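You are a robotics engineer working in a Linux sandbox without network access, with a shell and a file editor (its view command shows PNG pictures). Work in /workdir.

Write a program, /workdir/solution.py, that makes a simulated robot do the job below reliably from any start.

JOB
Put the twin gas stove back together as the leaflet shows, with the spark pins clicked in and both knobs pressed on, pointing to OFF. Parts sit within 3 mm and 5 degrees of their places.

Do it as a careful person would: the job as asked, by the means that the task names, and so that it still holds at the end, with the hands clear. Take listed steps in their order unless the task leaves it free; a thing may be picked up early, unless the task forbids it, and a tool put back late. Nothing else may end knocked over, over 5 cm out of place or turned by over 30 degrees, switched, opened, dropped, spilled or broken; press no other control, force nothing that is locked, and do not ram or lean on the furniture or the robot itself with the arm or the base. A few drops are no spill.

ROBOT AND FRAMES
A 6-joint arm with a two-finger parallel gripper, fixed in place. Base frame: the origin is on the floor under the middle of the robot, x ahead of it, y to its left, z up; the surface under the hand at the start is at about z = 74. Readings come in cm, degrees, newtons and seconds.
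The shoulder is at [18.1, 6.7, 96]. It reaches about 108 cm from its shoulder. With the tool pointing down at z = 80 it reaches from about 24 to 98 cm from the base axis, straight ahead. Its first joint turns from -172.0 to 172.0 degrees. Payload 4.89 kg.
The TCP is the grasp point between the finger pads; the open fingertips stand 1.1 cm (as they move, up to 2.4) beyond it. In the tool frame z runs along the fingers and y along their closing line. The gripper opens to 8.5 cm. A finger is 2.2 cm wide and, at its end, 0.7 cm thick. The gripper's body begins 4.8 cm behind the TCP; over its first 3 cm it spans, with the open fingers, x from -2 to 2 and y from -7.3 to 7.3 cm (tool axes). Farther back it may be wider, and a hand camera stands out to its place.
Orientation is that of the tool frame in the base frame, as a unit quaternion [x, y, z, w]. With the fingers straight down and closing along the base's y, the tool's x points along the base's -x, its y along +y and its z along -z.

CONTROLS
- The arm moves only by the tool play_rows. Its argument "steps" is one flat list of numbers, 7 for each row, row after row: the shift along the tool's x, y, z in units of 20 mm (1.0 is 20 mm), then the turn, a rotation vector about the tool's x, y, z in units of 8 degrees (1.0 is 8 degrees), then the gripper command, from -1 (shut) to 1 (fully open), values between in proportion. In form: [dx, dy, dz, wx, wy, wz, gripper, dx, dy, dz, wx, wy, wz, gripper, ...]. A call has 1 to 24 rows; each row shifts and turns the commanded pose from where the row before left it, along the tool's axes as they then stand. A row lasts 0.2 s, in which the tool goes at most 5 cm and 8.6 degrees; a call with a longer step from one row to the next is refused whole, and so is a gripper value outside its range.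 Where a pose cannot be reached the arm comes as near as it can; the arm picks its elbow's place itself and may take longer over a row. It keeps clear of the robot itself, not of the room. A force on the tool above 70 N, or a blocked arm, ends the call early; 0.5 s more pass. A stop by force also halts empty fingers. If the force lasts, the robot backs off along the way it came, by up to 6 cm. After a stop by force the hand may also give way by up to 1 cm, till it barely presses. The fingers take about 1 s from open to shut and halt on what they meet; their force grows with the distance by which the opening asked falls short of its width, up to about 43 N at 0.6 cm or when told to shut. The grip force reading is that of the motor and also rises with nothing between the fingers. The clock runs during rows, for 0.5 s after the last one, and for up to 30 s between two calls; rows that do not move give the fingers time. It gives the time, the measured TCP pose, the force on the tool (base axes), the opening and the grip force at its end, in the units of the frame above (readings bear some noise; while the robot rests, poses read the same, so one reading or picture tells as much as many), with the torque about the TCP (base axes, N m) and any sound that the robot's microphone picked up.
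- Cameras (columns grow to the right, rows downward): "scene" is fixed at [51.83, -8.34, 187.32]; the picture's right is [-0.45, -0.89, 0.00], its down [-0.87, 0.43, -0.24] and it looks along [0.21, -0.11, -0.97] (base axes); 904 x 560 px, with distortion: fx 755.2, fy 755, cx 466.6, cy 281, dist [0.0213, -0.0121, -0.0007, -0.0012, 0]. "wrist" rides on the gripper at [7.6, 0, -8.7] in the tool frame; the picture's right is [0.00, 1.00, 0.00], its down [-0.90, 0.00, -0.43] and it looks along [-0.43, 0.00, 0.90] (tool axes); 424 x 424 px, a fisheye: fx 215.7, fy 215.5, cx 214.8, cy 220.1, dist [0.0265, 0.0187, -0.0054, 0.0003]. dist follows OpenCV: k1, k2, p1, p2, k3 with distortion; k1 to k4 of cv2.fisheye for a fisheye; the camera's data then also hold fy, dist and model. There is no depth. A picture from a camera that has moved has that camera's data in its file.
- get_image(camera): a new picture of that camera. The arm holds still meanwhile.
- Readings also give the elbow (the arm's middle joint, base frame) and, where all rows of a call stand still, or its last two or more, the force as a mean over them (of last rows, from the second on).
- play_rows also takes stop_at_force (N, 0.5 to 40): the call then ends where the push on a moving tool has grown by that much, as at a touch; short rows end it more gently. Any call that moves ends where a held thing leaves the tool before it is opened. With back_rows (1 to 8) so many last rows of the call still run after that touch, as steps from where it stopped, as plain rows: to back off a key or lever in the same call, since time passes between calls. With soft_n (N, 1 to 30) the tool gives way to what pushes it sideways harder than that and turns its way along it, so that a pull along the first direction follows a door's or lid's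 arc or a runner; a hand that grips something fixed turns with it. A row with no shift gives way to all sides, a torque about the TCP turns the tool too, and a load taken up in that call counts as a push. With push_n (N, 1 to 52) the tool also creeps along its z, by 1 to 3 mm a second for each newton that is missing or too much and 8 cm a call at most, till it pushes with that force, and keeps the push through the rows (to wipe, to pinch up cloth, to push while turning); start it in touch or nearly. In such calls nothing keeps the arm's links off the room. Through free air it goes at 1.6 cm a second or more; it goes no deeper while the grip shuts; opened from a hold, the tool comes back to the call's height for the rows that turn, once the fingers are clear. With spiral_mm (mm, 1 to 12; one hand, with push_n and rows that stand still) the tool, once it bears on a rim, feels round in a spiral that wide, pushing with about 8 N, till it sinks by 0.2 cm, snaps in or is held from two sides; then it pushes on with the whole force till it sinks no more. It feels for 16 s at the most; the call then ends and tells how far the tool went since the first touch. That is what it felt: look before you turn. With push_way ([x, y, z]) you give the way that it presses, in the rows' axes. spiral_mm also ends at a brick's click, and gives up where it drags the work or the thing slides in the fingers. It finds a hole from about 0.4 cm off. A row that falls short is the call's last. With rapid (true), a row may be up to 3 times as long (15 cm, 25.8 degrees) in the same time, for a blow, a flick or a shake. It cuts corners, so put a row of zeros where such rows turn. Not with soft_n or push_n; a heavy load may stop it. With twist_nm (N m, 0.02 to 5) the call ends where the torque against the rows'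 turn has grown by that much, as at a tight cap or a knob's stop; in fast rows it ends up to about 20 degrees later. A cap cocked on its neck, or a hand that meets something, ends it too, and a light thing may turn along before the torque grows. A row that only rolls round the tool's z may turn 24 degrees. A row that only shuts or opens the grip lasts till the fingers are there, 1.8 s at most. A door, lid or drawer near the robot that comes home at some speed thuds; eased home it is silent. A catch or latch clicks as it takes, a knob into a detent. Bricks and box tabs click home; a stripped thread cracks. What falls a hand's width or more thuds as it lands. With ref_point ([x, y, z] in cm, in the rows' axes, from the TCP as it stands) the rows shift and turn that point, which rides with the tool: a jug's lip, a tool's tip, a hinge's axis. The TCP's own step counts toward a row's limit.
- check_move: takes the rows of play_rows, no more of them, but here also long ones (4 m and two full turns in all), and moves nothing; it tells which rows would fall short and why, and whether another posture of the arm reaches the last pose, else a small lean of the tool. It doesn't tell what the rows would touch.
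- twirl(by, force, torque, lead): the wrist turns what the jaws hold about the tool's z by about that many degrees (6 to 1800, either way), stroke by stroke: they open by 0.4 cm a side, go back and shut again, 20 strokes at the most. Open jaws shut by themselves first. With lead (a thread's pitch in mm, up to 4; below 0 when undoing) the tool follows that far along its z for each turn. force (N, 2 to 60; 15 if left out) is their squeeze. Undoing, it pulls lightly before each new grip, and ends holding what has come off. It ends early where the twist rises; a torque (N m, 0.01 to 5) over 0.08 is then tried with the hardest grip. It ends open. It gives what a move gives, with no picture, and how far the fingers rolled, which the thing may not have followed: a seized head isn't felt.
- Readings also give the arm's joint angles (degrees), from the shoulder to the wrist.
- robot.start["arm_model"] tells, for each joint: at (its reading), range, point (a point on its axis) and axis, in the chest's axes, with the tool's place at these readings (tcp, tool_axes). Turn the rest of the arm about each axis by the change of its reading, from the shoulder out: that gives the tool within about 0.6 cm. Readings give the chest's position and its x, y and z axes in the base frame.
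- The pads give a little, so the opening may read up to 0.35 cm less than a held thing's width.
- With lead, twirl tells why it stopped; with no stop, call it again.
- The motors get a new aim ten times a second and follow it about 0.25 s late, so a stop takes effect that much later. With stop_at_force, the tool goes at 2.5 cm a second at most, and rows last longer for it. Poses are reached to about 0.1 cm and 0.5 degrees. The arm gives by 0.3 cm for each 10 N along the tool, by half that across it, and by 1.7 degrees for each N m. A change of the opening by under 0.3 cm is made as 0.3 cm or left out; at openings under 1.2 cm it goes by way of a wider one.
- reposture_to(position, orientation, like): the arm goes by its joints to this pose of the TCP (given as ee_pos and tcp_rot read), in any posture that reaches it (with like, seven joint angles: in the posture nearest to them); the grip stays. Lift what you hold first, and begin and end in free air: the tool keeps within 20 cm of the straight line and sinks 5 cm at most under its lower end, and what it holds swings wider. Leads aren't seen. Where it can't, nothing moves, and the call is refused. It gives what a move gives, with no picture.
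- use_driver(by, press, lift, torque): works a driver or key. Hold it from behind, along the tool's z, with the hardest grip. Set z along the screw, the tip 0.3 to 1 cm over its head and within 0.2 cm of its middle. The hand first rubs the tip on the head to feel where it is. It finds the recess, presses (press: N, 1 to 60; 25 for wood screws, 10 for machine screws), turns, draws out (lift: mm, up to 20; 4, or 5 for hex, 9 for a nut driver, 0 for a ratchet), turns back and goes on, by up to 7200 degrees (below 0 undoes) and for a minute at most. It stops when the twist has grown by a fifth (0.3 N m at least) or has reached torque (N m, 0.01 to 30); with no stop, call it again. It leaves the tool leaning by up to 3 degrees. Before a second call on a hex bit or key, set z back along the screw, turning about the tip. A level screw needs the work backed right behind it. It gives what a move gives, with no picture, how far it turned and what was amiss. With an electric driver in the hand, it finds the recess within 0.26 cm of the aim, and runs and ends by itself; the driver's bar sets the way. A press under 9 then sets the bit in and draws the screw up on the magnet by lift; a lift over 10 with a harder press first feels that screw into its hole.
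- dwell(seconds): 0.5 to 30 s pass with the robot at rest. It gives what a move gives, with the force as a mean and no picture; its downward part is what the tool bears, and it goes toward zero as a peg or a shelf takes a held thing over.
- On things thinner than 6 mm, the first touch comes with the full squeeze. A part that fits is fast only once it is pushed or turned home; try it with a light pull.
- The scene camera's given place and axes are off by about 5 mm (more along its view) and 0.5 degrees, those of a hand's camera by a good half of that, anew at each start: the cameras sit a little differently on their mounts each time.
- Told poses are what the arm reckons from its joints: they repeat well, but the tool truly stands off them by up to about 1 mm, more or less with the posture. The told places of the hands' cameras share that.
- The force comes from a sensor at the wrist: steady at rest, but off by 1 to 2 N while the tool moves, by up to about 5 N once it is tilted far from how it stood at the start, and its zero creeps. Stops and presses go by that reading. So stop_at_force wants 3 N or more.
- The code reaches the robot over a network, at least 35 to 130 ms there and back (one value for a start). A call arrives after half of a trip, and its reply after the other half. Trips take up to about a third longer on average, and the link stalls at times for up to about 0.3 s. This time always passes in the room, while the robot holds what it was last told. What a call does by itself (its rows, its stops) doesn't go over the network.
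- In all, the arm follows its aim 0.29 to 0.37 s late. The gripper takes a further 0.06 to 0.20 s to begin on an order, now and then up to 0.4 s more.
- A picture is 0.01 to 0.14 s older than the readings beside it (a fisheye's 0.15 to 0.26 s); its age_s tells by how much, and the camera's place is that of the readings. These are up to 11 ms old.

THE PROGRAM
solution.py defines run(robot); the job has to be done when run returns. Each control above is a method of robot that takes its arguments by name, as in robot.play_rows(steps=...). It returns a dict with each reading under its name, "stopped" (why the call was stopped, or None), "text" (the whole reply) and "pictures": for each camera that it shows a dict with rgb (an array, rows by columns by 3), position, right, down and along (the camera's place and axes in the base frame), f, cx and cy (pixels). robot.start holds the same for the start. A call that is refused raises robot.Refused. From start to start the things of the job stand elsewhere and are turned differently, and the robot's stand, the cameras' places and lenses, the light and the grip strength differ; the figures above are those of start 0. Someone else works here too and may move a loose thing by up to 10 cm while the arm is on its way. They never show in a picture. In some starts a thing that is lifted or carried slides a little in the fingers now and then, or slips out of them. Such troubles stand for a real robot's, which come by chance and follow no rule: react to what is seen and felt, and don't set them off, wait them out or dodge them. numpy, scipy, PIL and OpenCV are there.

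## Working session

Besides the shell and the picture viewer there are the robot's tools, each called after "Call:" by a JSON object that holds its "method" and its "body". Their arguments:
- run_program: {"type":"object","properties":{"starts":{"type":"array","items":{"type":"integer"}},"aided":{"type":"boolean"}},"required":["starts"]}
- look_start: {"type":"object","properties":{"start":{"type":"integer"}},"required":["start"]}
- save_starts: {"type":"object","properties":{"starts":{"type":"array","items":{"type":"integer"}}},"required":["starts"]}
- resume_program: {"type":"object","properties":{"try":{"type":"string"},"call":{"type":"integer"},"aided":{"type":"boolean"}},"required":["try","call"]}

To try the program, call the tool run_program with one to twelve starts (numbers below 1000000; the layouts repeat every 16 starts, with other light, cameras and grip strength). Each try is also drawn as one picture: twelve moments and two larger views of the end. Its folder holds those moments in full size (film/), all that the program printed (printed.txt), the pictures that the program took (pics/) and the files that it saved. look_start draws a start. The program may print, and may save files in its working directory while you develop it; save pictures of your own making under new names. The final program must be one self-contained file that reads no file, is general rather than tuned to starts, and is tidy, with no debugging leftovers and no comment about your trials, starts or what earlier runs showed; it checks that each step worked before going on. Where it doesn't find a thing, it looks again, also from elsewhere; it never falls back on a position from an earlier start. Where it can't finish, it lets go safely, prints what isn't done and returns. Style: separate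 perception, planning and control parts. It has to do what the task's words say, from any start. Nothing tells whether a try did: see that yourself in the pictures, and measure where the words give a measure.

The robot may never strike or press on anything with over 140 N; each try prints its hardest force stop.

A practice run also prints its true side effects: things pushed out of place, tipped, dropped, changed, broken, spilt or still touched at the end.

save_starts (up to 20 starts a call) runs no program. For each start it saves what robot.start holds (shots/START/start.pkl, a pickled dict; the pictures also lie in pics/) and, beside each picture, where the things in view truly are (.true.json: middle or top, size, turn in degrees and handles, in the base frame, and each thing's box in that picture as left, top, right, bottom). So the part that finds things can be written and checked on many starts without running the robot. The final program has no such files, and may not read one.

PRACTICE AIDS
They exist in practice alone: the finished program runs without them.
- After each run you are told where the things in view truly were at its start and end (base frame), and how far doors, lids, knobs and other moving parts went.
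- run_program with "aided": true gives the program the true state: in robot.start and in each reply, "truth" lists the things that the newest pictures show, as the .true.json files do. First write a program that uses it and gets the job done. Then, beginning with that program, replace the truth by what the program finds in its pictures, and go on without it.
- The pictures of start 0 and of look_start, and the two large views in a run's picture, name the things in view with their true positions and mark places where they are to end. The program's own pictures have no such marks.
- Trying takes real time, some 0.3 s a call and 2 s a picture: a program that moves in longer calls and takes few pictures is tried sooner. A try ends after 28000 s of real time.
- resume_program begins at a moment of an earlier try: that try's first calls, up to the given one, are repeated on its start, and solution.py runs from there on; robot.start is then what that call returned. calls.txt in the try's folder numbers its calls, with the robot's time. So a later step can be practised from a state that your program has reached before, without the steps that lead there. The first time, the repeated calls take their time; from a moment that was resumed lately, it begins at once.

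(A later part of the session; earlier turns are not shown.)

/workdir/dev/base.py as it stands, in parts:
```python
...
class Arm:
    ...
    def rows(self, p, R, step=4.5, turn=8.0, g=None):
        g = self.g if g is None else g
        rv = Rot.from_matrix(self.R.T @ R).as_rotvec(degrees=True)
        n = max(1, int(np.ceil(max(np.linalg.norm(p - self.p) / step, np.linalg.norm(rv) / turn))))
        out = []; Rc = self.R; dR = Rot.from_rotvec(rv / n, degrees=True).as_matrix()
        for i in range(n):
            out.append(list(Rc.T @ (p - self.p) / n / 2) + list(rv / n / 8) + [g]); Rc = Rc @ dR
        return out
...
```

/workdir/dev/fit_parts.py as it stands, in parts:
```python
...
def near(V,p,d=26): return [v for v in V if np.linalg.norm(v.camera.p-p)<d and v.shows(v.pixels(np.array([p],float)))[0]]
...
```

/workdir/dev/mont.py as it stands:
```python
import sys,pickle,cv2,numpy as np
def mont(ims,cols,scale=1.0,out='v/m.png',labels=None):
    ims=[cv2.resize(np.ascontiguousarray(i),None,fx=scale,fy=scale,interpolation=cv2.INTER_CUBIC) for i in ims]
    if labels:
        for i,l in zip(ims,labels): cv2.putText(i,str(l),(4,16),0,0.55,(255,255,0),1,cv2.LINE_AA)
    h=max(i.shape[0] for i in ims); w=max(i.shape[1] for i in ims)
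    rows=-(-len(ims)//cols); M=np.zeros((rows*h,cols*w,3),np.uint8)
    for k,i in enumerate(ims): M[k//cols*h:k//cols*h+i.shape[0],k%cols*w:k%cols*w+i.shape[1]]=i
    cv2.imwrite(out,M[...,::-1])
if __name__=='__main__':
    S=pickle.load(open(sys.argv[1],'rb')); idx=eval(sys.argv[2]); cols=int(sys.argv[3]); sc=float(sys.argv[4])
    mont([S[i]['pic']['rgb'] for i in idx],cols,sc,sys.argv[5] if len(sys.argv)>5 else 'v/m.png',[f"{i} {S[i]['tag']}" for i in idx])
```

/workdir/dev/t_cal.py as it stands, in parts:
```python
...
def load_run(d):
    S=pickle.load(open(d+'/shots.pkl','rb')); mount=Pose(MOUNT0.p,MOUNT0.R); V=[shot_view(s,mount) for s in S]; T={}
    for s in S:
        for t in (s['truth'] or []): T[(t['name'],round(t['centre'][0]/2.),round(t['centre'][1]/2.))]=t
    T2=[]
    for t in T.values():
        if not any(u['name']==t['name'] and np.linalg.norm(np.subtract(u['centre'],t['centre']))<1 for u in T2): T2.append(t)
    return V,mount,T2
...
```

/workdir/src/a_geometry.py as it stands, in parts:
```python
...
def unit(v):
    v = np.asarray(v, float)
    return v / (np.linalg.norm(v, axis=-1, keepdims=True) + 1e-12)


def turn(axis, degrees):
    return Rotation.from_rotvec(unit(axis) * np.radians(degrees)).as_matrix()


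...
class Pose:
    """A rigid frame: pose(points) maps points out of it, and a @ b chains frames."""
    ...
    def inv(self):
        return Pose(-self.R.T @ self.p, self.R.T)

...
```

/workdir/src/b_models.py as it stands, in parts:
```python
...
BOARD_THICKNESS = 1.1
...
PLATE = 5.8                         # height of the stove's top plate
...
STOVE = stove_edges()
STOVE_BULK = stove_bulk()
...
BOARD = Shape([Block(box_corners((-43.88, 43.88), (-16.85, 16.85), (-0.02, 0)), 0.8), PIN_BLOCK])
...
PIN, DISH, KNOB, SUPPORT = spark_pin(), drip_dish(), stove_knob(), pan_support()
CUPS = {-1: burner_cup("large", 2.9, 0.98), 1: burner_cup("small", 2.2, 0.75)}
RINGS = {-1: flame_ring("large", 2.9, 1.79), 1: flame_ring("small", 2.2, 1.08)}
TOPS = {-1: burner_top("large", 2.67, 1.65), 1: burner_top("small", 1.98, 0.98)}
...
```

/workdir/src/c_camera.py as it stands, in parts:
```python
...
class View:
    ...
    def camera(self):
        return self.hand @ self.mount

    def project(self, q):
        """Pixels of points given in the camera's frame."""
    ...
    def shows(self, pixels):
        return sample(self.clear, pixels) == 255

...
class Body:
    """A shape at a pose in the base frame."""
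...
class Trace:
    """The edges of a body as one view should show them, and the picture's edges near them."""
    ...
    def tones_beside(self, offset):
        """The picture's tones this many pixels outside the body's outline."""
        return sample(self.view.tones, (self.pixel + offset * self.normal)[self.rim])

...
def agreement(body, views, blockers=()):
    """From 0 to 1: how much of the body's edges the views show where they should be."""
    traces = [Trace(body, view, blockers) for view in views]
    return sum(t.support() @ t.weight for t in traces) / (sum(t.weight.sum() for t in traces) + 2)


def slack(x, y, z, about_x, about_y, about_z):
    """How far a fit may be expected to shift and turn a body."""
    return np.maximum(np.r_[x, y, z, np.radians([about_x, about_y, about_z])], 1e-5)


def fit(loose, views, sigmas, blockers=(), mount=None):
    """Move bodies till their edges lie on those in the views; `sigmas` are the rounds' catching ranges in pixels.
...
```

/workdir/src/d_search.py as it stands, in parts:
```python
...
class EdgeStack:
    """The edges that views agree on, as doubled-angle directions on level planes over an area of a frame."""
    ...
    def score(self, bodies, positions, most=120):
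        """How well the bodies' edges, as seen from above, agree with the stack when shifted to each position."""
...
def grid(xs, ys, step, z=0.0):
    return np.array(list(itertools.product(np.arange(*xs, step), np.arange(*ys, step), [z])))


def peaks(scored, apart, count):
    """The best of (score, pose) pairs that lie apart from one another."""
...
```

View /workdir/v/a.png

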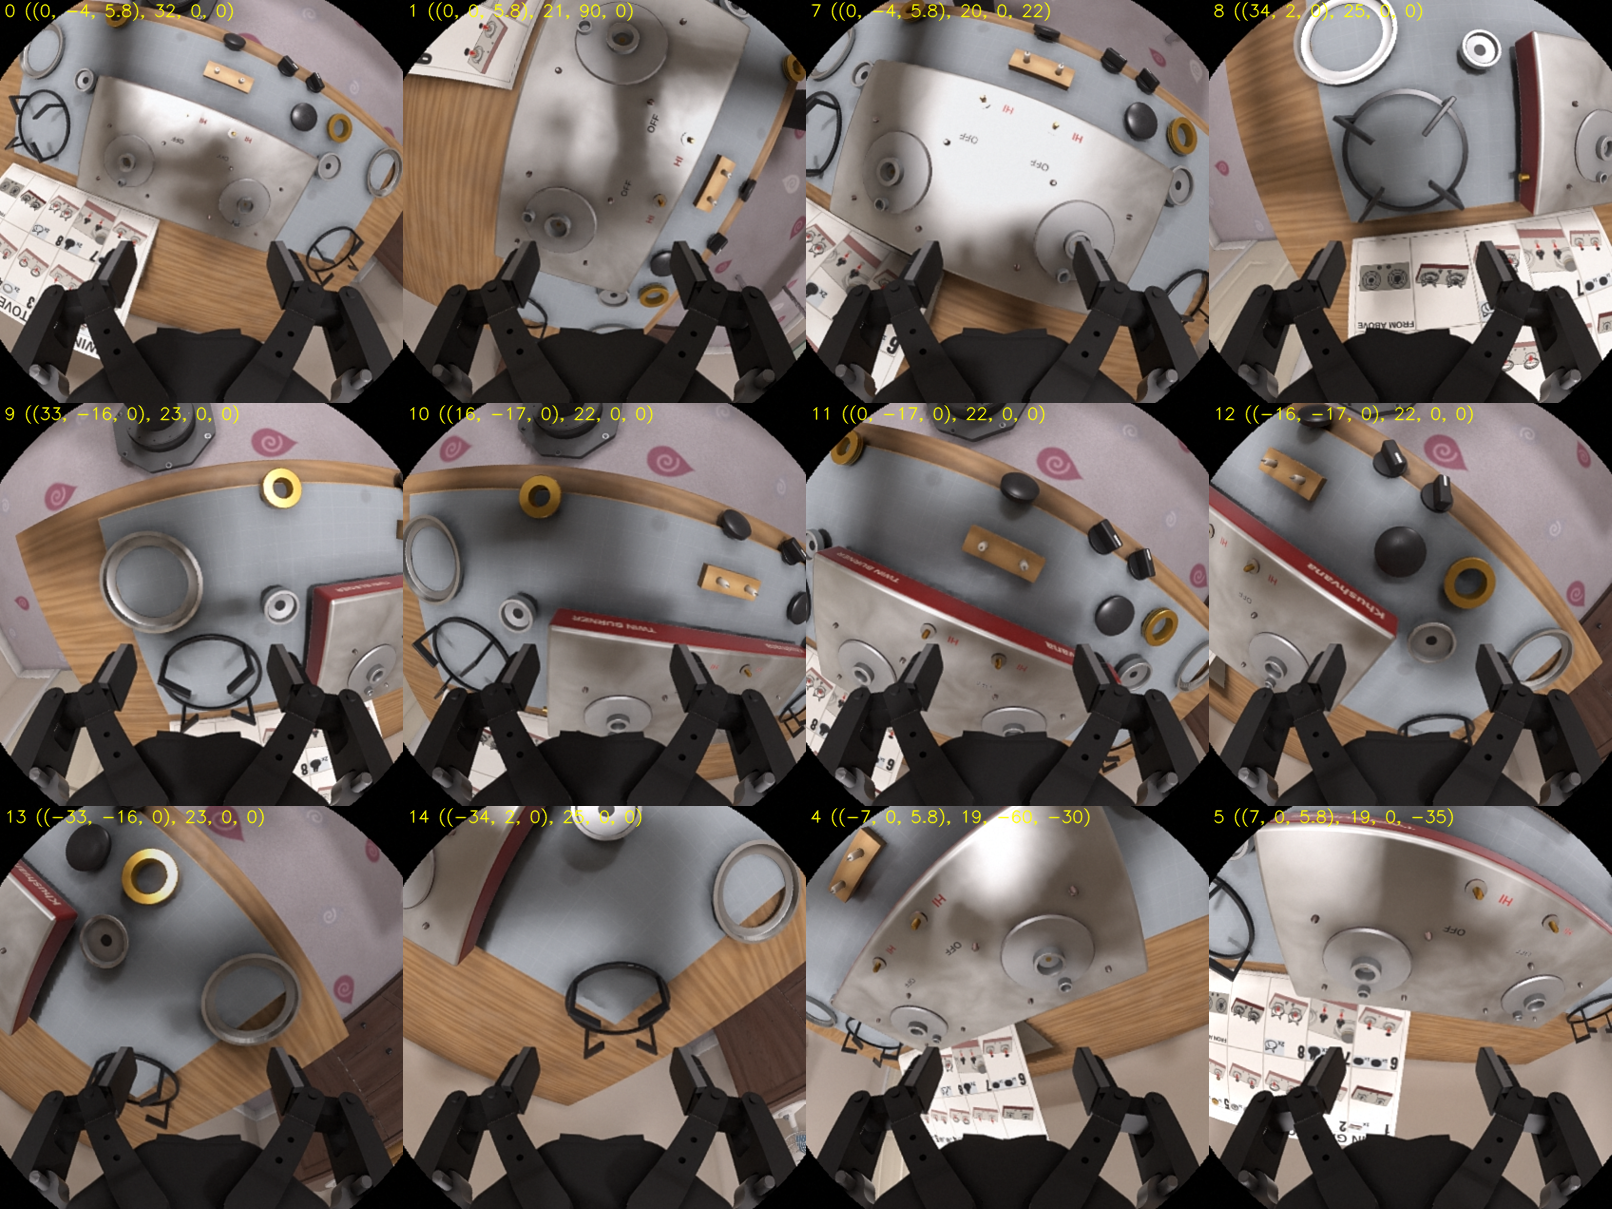

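```bash
cd /workdir && cat > dev/t_parts.py <<'E'
from t_cal import *
def load(d):
    V,mount,T=load_run(d); c=pickle.load(open(d+'/cal.pkl','rb')); mount.p,mount.R=c[0],c[1]
    return V,T,Body(STOVE,Pose(c[2],c[3])),Body(BOARD,Pose(c[4],c[5]))
KINDS=[DISH,SUPPORT,KNOB,*CUPS.values(),*RINGS.values(),*TOPS.values()]
def ground(points,stove_at):
    x,y=points[...,0],points[...,1]
    z=np.where((abs(x)<44)&(abs(y)<17),0,-BOARD_THICKNESS)
    return np.where((abs(x-stove_at[0])<20)&(abs(y-stove_at[1])<10.5),PLATE,z)
def rested(kind,R,places,stove_at,propped):
    pts=kind.shape.points@R.T; pts=pts[pts[:,2]<pts[:,2].min()+2.0]; pts=pts[::max(1,len(pts)//60)]
    lift=ground(places[:,None,:2]+pts[:,:2],stove_at)-pts[:,2]; z=lift.max(1)
    out=np.c_[places[:,:2],z]
    return out
def yaws(kind): return [0] if not kind.period else (range(0,90,6) if kind.period==90 else range(0,180,30))
def candidates(stack,kind,stove_at):
    scored=[]
    for yaw in yaws(kind):
        R=turn(Z,yaw); P=grid((-50,50),(-22,22),.25); P[:,2]=ground(P,stove_at); P=P[P[:,2]<1]
        s=stack.score([Body(kind.shape,Pose(R=R))],P,70)
        scored+=[(s[i],Pose(P[i],R)) for i in np.argsort(s)[-150:]]
        for out,P in ((-Y,grid((-46,46),(-17-kind.width,-17+kind.width*.6),.25)),(Y,grid((-46,46),(17-kind.width*.6,17+kind.width),.25)),(X,grid((44-kind.width*.6,44+kind.width),(-19,19),.25)),(-X,grid((-44-kind.width,-44+kind.width*.6),(-19,19),.25))):
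            for tilt in ((8,) if kind.width>4 else (28,44)):
                R2=turn(np.cross(Z,out),tilt)@R; Q=rested(kind,R2,P,stove_at,1)
                s=stack.score([Body(kind.shape,Pose(R=R2))],Q,70)
                scored+=[(s[i],Pose(Q[i],R2)) for i in np.argsort(s)[-30:]]
    return peaks(scored,lambda a,b:np.linalg.norm(a.p-b.p)>1.5,8)
if __name__=='__main__':
  for d in sorted(glob.glob('runs/01[12]_*'))[int(sys.argv[1])::int(sys.argv[2])]:
    V,T,stove,board=load(d); t=time.time()
    stack=EdgeStack(V,board.pose,(-58,-30,-1.6),(58,30,6.8),(.25,.25,.4)); t1=time.time()
    at=board.pose.inv(stove.pose.p); print(d[-2:],'stack %.1f'%(t1-t))
    for kind in KINDS:
        t1=time.time(); C=candidates(stack,kind,at); line=''
        for s,p in C:
            c=(board.pose@p)(kind.shape.centre); near=min(T,key=lambda t:np.linalg.norm(c-t['centre'])); e=np.linalg.norm(c-near['centre'])
            line+=(f" [{s:.2f} e{e:.1f} t{p.tilt:.0f}/{near['tilt']}]" if near['name']==kind.name and e<1.5 else f" {s:.2f}"+(near['name'].split()[0][0]+near['name'].split()[-1][0] if e<2.5 else ''))
        print(f"  {kind.name:18s} {time.time()-t1:.1f}s",line,flush=True)
E
(python dev/t_parts.py 0 4 > /tmp/a.txt &  python dev/t_parts.py 2 4 > /tmp/b.txt; wait); cat /tmp/a.txt /tmp/b.txt
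```

```text
16 stack 7.8
  drip dish          0.2s  [0.54 e0.0 t0/0] [0.51 e0.1 t0/0] 0.38dd [0.38 e1.5 t0/0] 0.35dd 0.34 0.34dd 0.24dd
  pan support        2.8s  [0.57 e0.3 t0/0] [0.48 e0.3 t0/0] [0.32 e1.2 t0/0] [0.31 e1.5 t0/0] [0.30 e1.3 t0/0] [0.29 e1.4 t0/0] 0.25 0.24
  stove knob         0.7s  [0.59 e0.1 t0/0] 0.56sr [0.50 e0.2 t0/0] 0.47lr 0.42st 0.34st 0.28lt 0.27
  large burner cup   0.1s  [0.53 e0.1 t0/0] 0.48lr 0.40sr 0.35lt 0.31lr 0.29sc 0.18 0.17
  small burner cup   0.1s  [0.56 e0.1 t0/0] 0.52sr 0.51lr 0.40st 0.36sr 0.36lc 0.30st 0.23
  large flame ring   0.1s  [0.75 e0.1 t0/0] 0.46sr 0.36sc 0.35st 0.34lt 0.34sr 0.33sr 0.33sk
  small flame ring   0.1s  [0.68 e0.1 t0/0] 0.47lr 0.44st 0.38lr 0.34sc 0.31sk 0.31st 0.30lt
  large burner top   0.1s  0.68lr [0.65 e0.1 t0/0] 0.53sr 0.42st 0.41sc 0.37lr 0.34st 0.32dd
  small burner top   0.1s  0.69lr 0.68sr [0.68 e0.1 t0/0] 0.54sk 0.49sk 0.46st 0.30 0.29
21 stack 7.9
  drip dish          0.1s  [0.57 e0.2 t0/0] [0.52 e0.1 t0/0] [0.38 e1.3 t0/0] 0.37dd 0.36 0.36dd 0.26 0.26dd
  pan support        2.5s  [0.59 e0.3 t0/0] [0.38 e0.8 t8/6] [0.32 e1.5 t0/0] [0.31 e1.3 t0/0] 0.28 [0.27 e0.8 t0/6] 0.27ps 0.24
  stove knob         0.7s  [0.65 e0.1 t44/31] [0.60 e0.1 t44/32] 0.53sr 0.48lr 0.45st [0.40 e1.1 t0/31] 0.39sr [0.33 e1.0 t0/32]
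  large burner cup   0.1s  [0.57 e0.1 t0/0] 0.55lr 0.38sr 0.38lr 0.36lt 0.30sc 0.22sk 0.22
  small burner cup   0.1s  [0.57 e0.1 t0/0] 0.53lr 0.52sr 0.40lc 0.39sk 0.37st 0.34sk 0.27sk
  large flame ring   0.1s  [0.77 e0.2 t0/0] 0.44sr 0.35lt 0.34sc 0.33sr 0.22sr 0.22st 0.21
  small flame ring   0.1s  [0.67 e0.1 t0/0] 0.50lr 0.36st 0.34st 0.32lr 0.32sc 0.31sk 0.30lc
  large burner top   0.2s  0.75lr [0.72 e0.2 t0/0] 0.52sr 0.39sc 0.38lr 0.36st 0.35st 0.33
  small burner top   0.1s  0.71lr 0.65sr [0.65 e0.2 t28/42] 0.59sk 0.53sk 0.41sk 0.38sk 0.28
26 stack 7.9
  drip dish          0.2s  [0.55 e0.0 t0/0] [0.50 e0.1 t8/9] 0.42dd 0.39dd 0.39 0.38dd 0.37dd 0.31dd
  pan support        2.6s  [0.57 e0.1 t0/0] [0.46 e0.3 t0/8] [0.29 e1.4 t0/8] 0.28ps [0.26 e1.3 t0/8] 0.26ps 0.25ps 0.24ps
  stove knob         0.7s  0.55sr [0.54 e0.2 t0/0] 0.45lr 0.38st 0.32lr [0.29 e0.2 t0/0] [0.28 e1.5 t0/0] 0.28st
  large burner cup   0.1s  [0.60 e0.1 t0/0] 0.52lr 0.39sr 0.36sr 0.35lt 0.31sc 0.18 0.18
  small burner cup   0.1s  [0.57 e0.1 t0/0] 0.54lr 0.51sr 0.47sr 0.36lc 0.20 0.18 0.18
  large flame ring   0.1s  [0.76 e0.0 t0/0] 0.45sr 0.41sr 0.37lc 0.36st 0.36lt 0.29sr 0.27sr
  small flame ring   0.1s  [0.65 e0.2 t0/0] 0.50lr 0.44st 0.37lr 0.31sc 0.30lc 0.29sr 0.22
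  large burner top   0.1s  0.75lr [0.74 e0.3 t0/0] 0.53sr 0.49sr 0.47lc 0.33 0.31dd 0.31sr
  small burner top   0.1s  0.73lr [0.71 e0.1 t0/0] 0.68sr 0.56sk 0.46sr 0.42lt 0.33 0.32
30 stack 8.1
  drip dish          0.2s  [0.58 e0.1 t0/0] [0.56 e0.1 t0/0] 0.42dd [0.41 e1.4 t0/0] 0.25 0.22ps 0.19 0.16
  pan support        2.6s  [0.60 e0.1 t0/0] [0.44 e0.3 t0/8] 0.33ps [0.28 e1.3 t0/8] 0.27ps 0.27ps 0.24 0.24
  stove knob         0.6s  [0.57 e0.1 t0/0] 0.55st [0.49 e0.1 t0/0] 0.48lr 0.40sr 0.38st 0.38sc 0.31
  large burner cup   0.1s  [0.55 e0.1 t0/0] 0.53lr 0.39sr 0.35sc 0.34lt 0.19sc 0.19 0.17
  small burner cup   0.1s  [0.62 e0.1 t0/0] 0.55lr 0.55sr 0.38lc 0.37st 0.34sc 0.33st 0.20
  large flame ring   0.1s  [0.75 e0.1 t0/0] 0.48sr 0.40st 0.36sk 0.35sr 0.34lt 0.29sc 0.20
  small flame ring   0.1s  [0.70 e0.1 t0/0] 0.49st 0.48lr 0.40sc 0.35lr 0.34st 0.22 0.21
  large burner top   0.1s  0.73lr [0.69 e0.3 t0/0] 0.54sr 0.37sc 0.32st 0.31 0.29 0.28
  small burner top   0.1s  0.75sr [0.70 e0.1 t0/0] 0.69lr 0.52sk 0.45sc 0.42st 0.30 0.29
19 stack 8.0
  drip dish          0.2s  [0.52 e0.1 t0/0] [0.49 e0.4 t8/10] [0.42 e1.5 t8/10] 0.39dd 0.35dd 0.30dd 0.16 0.15
  pan support        2.8s  [0.59 e0.1 t0/0] [0.53 e0.4 t0/0] [0.36 e1.2 t0/0] [0.32 e1.2 t0/0] 0.30ps 0.25ps 0.25ps 0.21
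  stove knob         0.7s  0.59sr 0.55lr [0.54 e0.2 t0/0] [0.51 e0.1 t0/0] 0.35lt 0.32st 0.32lr 0.29sr
  large burner cup   0.1s  [0.54 e0.1 t0/0] 0.54lr 0.46lr 0.40lt 0.32sr 0.30sc 0.30sr 0.27lt
  small burner cup   0.1s  [0.57 e0.1 t0/0] 0.54sr 0.51lr 0.45sr 0.38lr 0.36lc 0.31lt 0.24lt
  large flame ring   0.1s  [0.72 e0.1 t0/0] 0.42lr 0.42sr 0.42sr 0.41st 0.39sk 0.38lt 0.36lt
  small flame ring   0.1s  [0.71 e0.1 t0/0] 0.52lr 0.39sr 0.38lr 0.37lt 0.37st 0.33sc 0.33lt
  large burner top   0.1s  0.70lr [0.69 e0.3 t28/32] 0.54lr 0.45sr 0.43lr 0.41sc 0.40st 0.39sr
  small burner top   0.1s  0.73sr 0.67lr [0.66 e0.1 t0/0] 0.50sk 0.49lt 0.49sk 0.48sr 0.41sc
23 stack 8.1
  drip dish          0.2s  [0.56 e0.1 t0/0] [0.51 e0.2 t8/9] 0.40dd [0.39 e1.3 t8/9] 0.38dd 0.38dd 0.29dd 0.16
  pan support        2.6s  [0.57 e0.2 t0/0] [0.51 e0.4 t0/0] [0.31 e1.2 t0/0] 0.30ps 0.28ps 0.26ps 0.25 0.24
  stove knob         0.7s  [0.56 e0.3 t28/28] [0.52 e0.1 t0/0] 0.46lr 0.42sr 0.34sr 0.33st 0.29 0.29
  large burner cup   0.1s  [0.60 e0.1 t0/0] 0.53lr 0.42sr 0.37lt 0.25 0.20 0.20 0.19
  small burner cup   0.1s  0.58sr [0.57 e0.1 t0/0] 0.53lr 0.35lc 0.20 0.18 0.18 0.18
  large flame ring   0.1s  [0.76 e0.1 t0/0] 0.52sr 0.43sr 0.40st 0.35lc 0.35lt 0.34sc 0.22
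  small flame ring   0.1s  [0.75 e0.3 t0/0] 0.50lr 0.39st 0.38lr 0.33sc 0.32lc 0.30lt 0.21sk
  large burner top   0.2s  0.73lr [0.69 e0.1 t0/0] 0.59sr 0.42st 0.42lc 0.41sc 0.34dd 0.31
  small burner top   0.1s  0.81sr [0.70 e0.1 t0/0] 0.70lr 0.47sk 0.42sk 0.33 0.30 0.30
28 stack 8.1
  drip dish          0.2s  [0.59 e0.1 t0/0] [0.53 e0.2 t0/0] 0.38dd 0.38dd 0.37dd 0.36dd 0.27 0.18
  pan support        2.8s  [0.59 e0.1 t0/0] [0.41 e0.6 t0/7] 0.30ps [0.28 e1.1 t0/7] 0.28 [0.24 e1.5 t0/0] 0.24ps 0.22
  stove knob         0.7s  0.54sr [0.52 e0.2 t28/26] 0.51sr 0.48lr 0.45st [0.45 e0.1 t0/0] 0.27lr 0.25
  large burner cup   0.1s  [0.58 e0.1 t0/0] 0.54lr 0.39sr 0.38lt 0.37lr 0.34sr 0.30sc 0.26sr
  small burner cup   0.1s  [0.56 e0.0 t0/0] 0.54sr 0.53lr 0.42sr 0.38st 0.33lc 0.29lr 0.25st
  large flame ring   0.1s  [0.75 e0.1 t0/0] 0.43sr 0.36lt 0.35sr 0.33sc 0.30sr 0.22st 0.19
  small flame ring   0.1s  [0.67 e0.0 t0/0] 0.49lr 0.36st [0.34 e1.0 t44/0] 0.33sc 0.32lr 0.31st [0.28 e1.5 t0/0]
  large burner top   0.1s  [0.76 e0.2 t0/0] 0.74lr 0.50sr 0.42st 0.39sc 0.34st 0.31 0.30
  small burner top   0.1s  0.69lr 0.68sr [0.67 e0.3 t28/35] 0.44sk 0.39sr 0.38lt 0.38sc 0.34
```

```bash
cd /workdir && cat > dev/t_parts2.py <<'E'
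from t_parts import *
def best_views(body,V,n=5):
    def worth(v):
        q=v.camera.inv(body.centre); return v.shows(v.project(q)[None])[0]*unit(q)[2]/np.linalg.norm(q) + 1e-3*unit(q)[2]
    return sorted(V,key=worth,reverse=True)[:n]
if __name__=='__main__':
  for d in sorted(glob.glob('runs/01[12]_*'))[int(sys.argv[1])::int(sys.argv[2])]:
    V,T,stove,board=load(d); t=time.time(); rows=[]
    stack=EdgeStack(V,board.pose,(-58,-30,-1.6),(58,30,6.8),(.25,.25,.4)); t1=time.time()
    at=board.pose.inv(stove.pose.p); bulk=Body(STOVE_BULK,stove.pose)
    for kind in KINDS:
        for s,p in candidates(stack,kind,at)[:6]:
            b=Body(kind.shape,board.pose@p); W=best_views(b,V)
            fit([(b,Pose(b.centre,b.pose.R),slack(.5,.5,.3,6,6,10 if kind.period else 0))],W,(3,2,1.2,.8),[stove])
            a=agreement(b,W,[stove]); tr=[Trace(b,v,[stove]) for v in W]
            i=np.vstack([t.tones_beside(-2) for t in tr]); o=np.vstack([t.tones_beside(2.5) for t in tr])
            c=b.centre; near=min(T,key=lambda t:np.linalg.norm(c-t['centre'])); e=np.linalg.norm(c-near['centre'])
            rows.append(dict(run=d[-2:],kind=kind.name,near=near['name'],e=e,dv=c-near['centre'],s=s,a=a,tilt=b.pose.tilt,tt=near['tilt'],i=i,o=o,p=b.pose.p,R=b.pose.R,yaw=near['yaw']))
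    print(d,time.time()-t,flush=True); pickle.dump(rows,open(d+'/cands.pkl','wb'))
E
(python dev/t_parts2.py 0 2 &  python dev/t_parts2.py 1 2; wait); cat > dev/t_parts3.py <<'E'
from lib import *
R=sum([pickle.load(open(f,'rb')) for f in sorted(glob.glob('runs/*/cands.pkl'))],[])
def q(x): return '%5.2f %5.2f %5.2f'%tuple(np.percentile(x,[0,50,100]))
for k in sorted({r['kind'] for r in R}):
    print(k)
    for n in sorted({r['near'] for r in R})+['none']:
      for good in (True,False):
        rs=[r for r in R if r['kind']==k and (r['near'] if r['e']<2.5 else 'none')==n and (n==k and r['e']<.6)==good and len(r['i'])]
        if rs: print(f"  {'*' if good else ' '} {n:18s} n={len(rs):2d} s {q([r['s'] for r in rs])} | a {q([r['a'] for r in rs])} | lum {q([np.median(r['i'][:,0]) for r in rs])} | dl {q([np.median(r['i'][:,0]-r['o'][:,0]) for r in rs])} | y {q([np.median(r['i'][:,1]+r['i'][:,2]) for r in rs])}"+(f" e {q([r['e'] for r in rs])} dt {q([r['tilt']-r['tt'] for r in rs])}" if good else ''))
E
python dev/t_parts3.py
```

```text
runs/011_start16 19.45022177696228
runs/011_start17 20.075201511383057
runs/012_start19 19.686187267303467
runs/012_start20 19.42538595199585
runs/012_start21 19.70783829689026
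runs/012_start22 19.44427752494812
runs/012_start25 19.443350315093994
runs/012_start23 20.18350338935852
runs/012_start27 19.333477020263672
runs/012_start26 19.597904920578003
runs/012_start29 19.412022590637207
runs/012_start28 19.842589616775513
runs/012_start31 19.207521438598633
runs/012_start30 19.632068872451782
drip dish
  * drip dish          n=34 s  0.35  0.54  0.59 | a  0.43  0.69  0.72 | lum  4.75  4.90  5.07 | dl -0.17  0.03  0.17 | y -0.01  0.10  0.20 e  0.05  0.13  0.57 dt -5.74  0.42  2.67
    drip dish          n=41 s  0.22  0.38  0.47 | a  0.31  0.38  0.53 | lum  4.74  4.85  5.04 | dl -0.18 -0.08  0.02 | y -0.02  0.06  0.19
    none               n= 9 s  0.22  0.28  0.39 | a  0.35  0.36  0.45 | lum  4.41  4.56  4.66 | dl -0.25 -0.15 -0.13 | y -0.06  0.02  0.13
large burner cup
  * large burner cup   n=14 s  0.53  0.55  0.60 | a  0.59  0.65  0.69 | lum  4.70  4.80  4.96 | dl -0.05  0.01  0.08 | y -0.00  0.05  0.18 e  0.02  0.06  0.19 dt  0.38  0.98  2.44
    large burner top   n=15 s  0.32  0.36  0.45 | a  0.30  0.35  0.42 | lum  4.36  4.45  4.61 | dl -0.43 -0.17 -0.07 | y -0.04  0.02  0.13
    large flame ring   n=26 s  0.29  0.49  0.56 | a  0.28  0.37  0.46 | lum  4.56  4.66  4.81 | dl -0.25 -0.10  0.01 | y  0.44  0.60  0.87
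    small burner cup   n=10 s  0.19  0.30  0.35 | a  0.30  0.32  0.39 | lum  4.53  5.05  5.16 | dl -0.07 -0.04 -0.00 | y -0.07 -0.02  0.21
    small flame ring   n=17 s  0.30  0.37  0.47 | a  0.25  0.31  0.36 | lum  4.47  4.65  5.02 | dl -0.14 -0.07 -0.04 | y  0.02  0.33  0.45
    none               n= 2 s  0.20  0.23  0.25 | a  0.30  0.35  0.40 | lum  4.84  4.98  5.12 | dl  0.00  0.03  0.05 | y  0.07  0.09  0.10
large burner top
    large burner cup   n= 6 s  0.38  0.39  0.47 | a  0.37  0.42  0.52 | lum  4.55  4.65  4.75 | dl -0.18 -0.15 -0.09 | y  0.01  0.04  0.09
  * large burner top   n=17 s  0.37  0.69  0.76 | a  0.58  0.76  0.86 | lum  4.11  4.17  4.41 | dl -0.78 -0.70 -0.58 | y -0.01  0.05  0.16 e  0.08  0.16  0.46 dt -8.97  1.20  4.02
    large flame ring   n=20 s  0.37  0.71  0.75 | a  0.31  0.40  0.47 | lum  4.47  4.59  4.73 | dl -0.47 -0.29 -0.09 | y  0.49  0.85  1.02
    small burner cup   n= 8 s  0.37  0.39  0.41 | a  0.29  0.38  0.41 | lum  4.59  4.88  4.97 | dl -0.22 -0.17 -0.04 | y -0.06 -0.01  0.21
    small burner top   n=13 s  0.32  0.39  0.50 | a  0.30  0.34  0.48 | lum  4.11  4.48  4.62 | dl -0.49 -0.25 -0.08 | y -0.00  0.10  0.29
    small flame ring   n=15 s  0.45  0.52  0.59 | a  0.26  0.32  0.43 | lum  4.44  4.62  5.06 | dl -0.27 -0.15 -0.07 | y  0.32  0.48  0.60
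    none               n= 5 s  0.25  0.31  0.33 | a  0.21  0.43  0.51 | lum  4.36  4.51  5.01 | dl -0.40 -0.26 -0.01 | y  0.18  0.52  0.64
large flame ring
    large burner cup   n= 4 s  0.32  0.34  0.37 | a  0.38  0.39  0.40 | lum  4.67  4.72  4.85 | dl -0.07 -0.05 -0.04 | y  0.01  0.03  0.05
    large burner top   n=14 s  0.34  0.36  0.61 | a  0.30  0.34  0.39 | lum  4.28  4.37  4.43 | dl -0.31 -0.18 -0.10 | y -0.02  0.02  0.14
  * large flame ring   n=15 s  0.42  0.75  0.77 | a  0.72  0.77  0.80 | lum  4.49  4.61  4.79 | dl -0.33 -0.25 -0.15 | y  0.58  0.75  0.92 e  0.03  0.09  0.15 dt  0.32  0.80  1.33
    small burner cup   n= 4 s  0.33  0.34  0.36 | a  0.32  0.33  0.33 | lum  5.06  5.06  5.08 | dl -0.05 -0.05 -0.04 | y -0.06 -0.03  0.01
    small burner top   n=10 s  0.23  0.37  0.41 | a  0.24  0.27  0.37 | lum  4.32  4.54  4.83 | dl -0.21 -0.06 -0.04 | y -0.05  0.03  0.18
    small flame ring   n=27 s  0.22  0.42  0.52 | a  0.26  0.34  0.43 | lum  4.48  4.69  5.16 | dl -0.16 -0.07 -0.01 | y  0.12  0.41  0.64
    stove knob         n= 7 s  0.34  0.36  0.39 | a  0.20  0.27  0.30 | lum  4.57  4.86  5.13 | dl -0.04 -0.02  0.02 | y -0.04  0.04  0.11
    none               n= 3 s  0.19  0.20  0.26 | a  0.22  0.39  0.41 | lum  4.72  4.83  5.02 | dl -0.08 -0.02  0.01 | y  0.12  0.14  0.52
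pan support
    drip dish          n= 2 s  0.28  0.28  0.28 | a  0.19  0.21  0.24 | lum  4.75  4.86  4.97 | dl -0.05 -0.04 -0.04 | y  0.03  0.08  0.12
  * pan support        n=79 s  0.24  0.32  0.60 | a  0.39  0.82  0.87 | lum  4.04  4.15  4.51 | dl -0.88 -0.74 -0.36 | y -0.04  0.07  0.29 e  0.03  0.09  0.50 dt -0.48  0.16  3.30
    none               n= 3 s  0.28  0.28  0.28 | a  0.19  0.21  0.21 | lum  4.79  4.83  4.87 | dl -0.03 -0.03 -0.02 | y  0.08  0.16  0.16
small burner cup
    large burner cup   n=13 s  0.33  0.36  0.40 | a  0.33  0.37  0.42 | lum  4.61  4.78  4.93 | dl -0.11 -0.06 -0.01 | y  0.00  0.06  0.18
    large burner top   n= 3 s  0.32  0.34  0.35 | a  0.28  0.31  0.32 | lum  4.29  4.30  4.36 | dl -0.31 -0.14  0.04 | y  0.05  0.05  0.09
    large flame ring   n=16 s  0.33  0.53  0.55 | a  0.32  0.36  0.39 | lum  4.54  4.64  4.82 | dl -0.06 -0.01  0.02 | y  0.71  0.86  1.04
  * small burner cup   n=14 s  0.55  0.57  0.62 | a  0.67  0.71  0.77 | lum  4.72  5.13  5.27 | dl  0.06  0.07  0.17 | y -0.02  0.02  0.19 e  0.04  0.07  0.11 dt  0.08  0.43  1.04
    small burner cup   n= 1 s  0.34  0.34  0.34 | a  0.39  0.39  0.39 | lum  4.65  4.65  4.65 | dl  0.05  0.05  0.05 | y  0.20  0.20  0.20
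    small burner top   n= 8 s  0.28  0.37  0.40 | a  0.32  0.36  0.42 | lum  4.11  4.40  4.55 | dl -0.32 -0.18 -0.11 | y  0.01  0.08  0.21
    small flame ring   n=20 s  0.36  0.52  0.58 | a  0.35  0.39  0.50 | lum  4.43  4.63  5.22 | dl -0.24 -0.06  0.16 | y  0.56  0.68  0.78
    stove knob         n= 4 s  0.32  0.36  0.39 | a  0.31  0.32  0.34 | lum  4.56  4.66  4.76 | dl -0.13 -0.12 -0.10 | y  0.04  0.05  0.10
    none               n= 5 s  0.18  0.20  0.22 | a  0.19  0.23  0.44 | lum  4.56  5.01  5.06 | dl -0.20 -0.00  0.03 | y  0.11  0.40  0.52
small burner top
    large burner top   n= 6 s  0.38  0.50  0.55 | a  0.27  0.38  0.40 | lum  4.23  4.31  4.42 | dl -0.47 -0.27  0.05 | y  0.00  0.05  0.11
    large flame ring   n=14 s  0.67  0.69  0.73 | a  0.39  0.45  0.51 | lum  4.33  4.39  4.54 | dl -0.43 -0.35 -0.28 | y  0.76  0.91  1.06
    small burner cup   n= 3 s  0.38  0.42  0.45 | a  0.24  0.33  0.38 | lum  4.61  4.87  4.93 | dl -0.17 -0.09  0.01 | y -0.01 -0.01  0.17
  * small burner top   n=16 s  0.42  0.68  0.71 | a  0.56  0.77  0.87 | lum  3.96  4.12  4.24 | dl -0.81 -0.67 -0.55 | y -0.01  0.08  0.20 e  0.09  0.16  0.38 dt -9.50  1.35  3.27
    small flame ring   n=16 s  0.39  0.69  0.81 | a  0.31  0.39  0.44 | lum  4.33  4.52  4.81 | dl -0.34 -0.20 -0.00 | y  0.50  0.88  1.00
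    stove knob         n=27 s  0.34  0.50  0.61 | a  0.39  0.48  0.55 | lum  4.01  4.26  4.53 | dl -0.82 -0.59 -0.37 | y -0.04  0.07  0.17
    none               n= 2 s  0.32  0.32  0.33 | a  0.32  0.33  0.34 | lum  4.49  4.62  4.76 | dl -0.07 -0.06 -0.05 | y  0.45  0.51  0.58
small flame ring
    large burner cup   n= 2 s  0.30  0.31  0.32 | a  0.37  0.38  0.38 | lum  4.81  4.91  5.00 | dl  0.11  0.14  0.17 | y  0.01  0.03  0.04
    large burner top   n= 6 s  0.33  0.40  0.49 | a  0.35  0.38  0.42 | lum  4.28  4.31  4.41 | dl -0.42 -0.18 -0.05 | y  0.01  0.05  0.11
    large flame ring   n=28 s  0.32  0.44  0.52 | a  0.36  0.44  0.47 | lum  4.40  4.52  4.75 | dl -0.26 -0.15  0.00 | y  0.61  0.75  0.90
    small burner cup   n=10 s  0.31  0.33  0.40 | a  0.43  0.45  0.49 | lum  4.69  5.04  5.12 | dl -0.23  0.00  0.18 | y -0.03  0.00  0.17
    small burner top   n=17 s  0.33  0.36  0.50 | a  0.35  0.39  0.50 | lum  4.19  4.36  4.49 | dl -0.57 -0.29 -0.15 | y -0.02  0.07  0.17
  * small flame ring   n=17 s  0.34  0.68  0.75 | a  0.45  0.72  0.77 | lum  4.48  4.62  5.26 | dl -0.32 -0.11  0.30 | y  0.60  0.79  0.93 e  0.02  0.10  0.23 dt -11.94  1.26 37.22
    small flame ring   n= 1 s  0.39  0.39  0.39 | a  0.47  0.47  0.47 | lum  5.19  5.19  5.19 | dl  0.04  0.04  0.04 | y  0.55  0.55  0.55
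    stove knob         n= 3 s  0.29  0.31  0.31 | a  0.29  0.34  0.38 | lum  4.38  4.50  4.62 | dl -0.23 -0.16 -0.07 | y -0.05  0.01  0.08
stove knob
    large burner top   n= 6 s  0.28  0.36  0.48 | a  0.17  0.24  0.41 | lum  4.27  4.39  4.52 | dl -0.34 -0.06  0.07 | y  0.04  0.09  0.12
    large flame ring   n=15 s  0.32  0.47  0.55 | a  0.26  0.47  0.56 | lum  4.31  4.43  4.68 | dl -0.39 -0.26 -0.04 | y  0.54  0.65  0.97
    small burner top   n=14 s  0.32  0.41  0.55 | a  0.34  0.40  0.49 | lum  3.95  4.16  4.37 | dl -0.65 -0.40 -0.29 | y -0.01  0.07  0.17
    small flame ring   n=16 s  0.34  0.45  0.59 | a  0.26  0.33  0.41 | lum  4.31  4.54  5.19 | dl -0.28 -0.18  0.07 | y  0.60  0.85  0.99
  * stove knob         n=32 s  0.29  0.53  0.65 | a  0.45  0.78  0.85 | lum  3.88  4.19  4.44 | dl -0.91 -0.69 -0.53 | y -0.03  0.06  0.17 e  0.03  0.08  0.37 dt -22.39  0.96 10.27
    stove knob         n= 1 s  0.37  0.37  0.37 | a  0.43  0.43  0.43 | lum  4.21  4.21  4.21 | dl -0.54 -0.54 -0.54 | y  0.08  0.08  0.08
```

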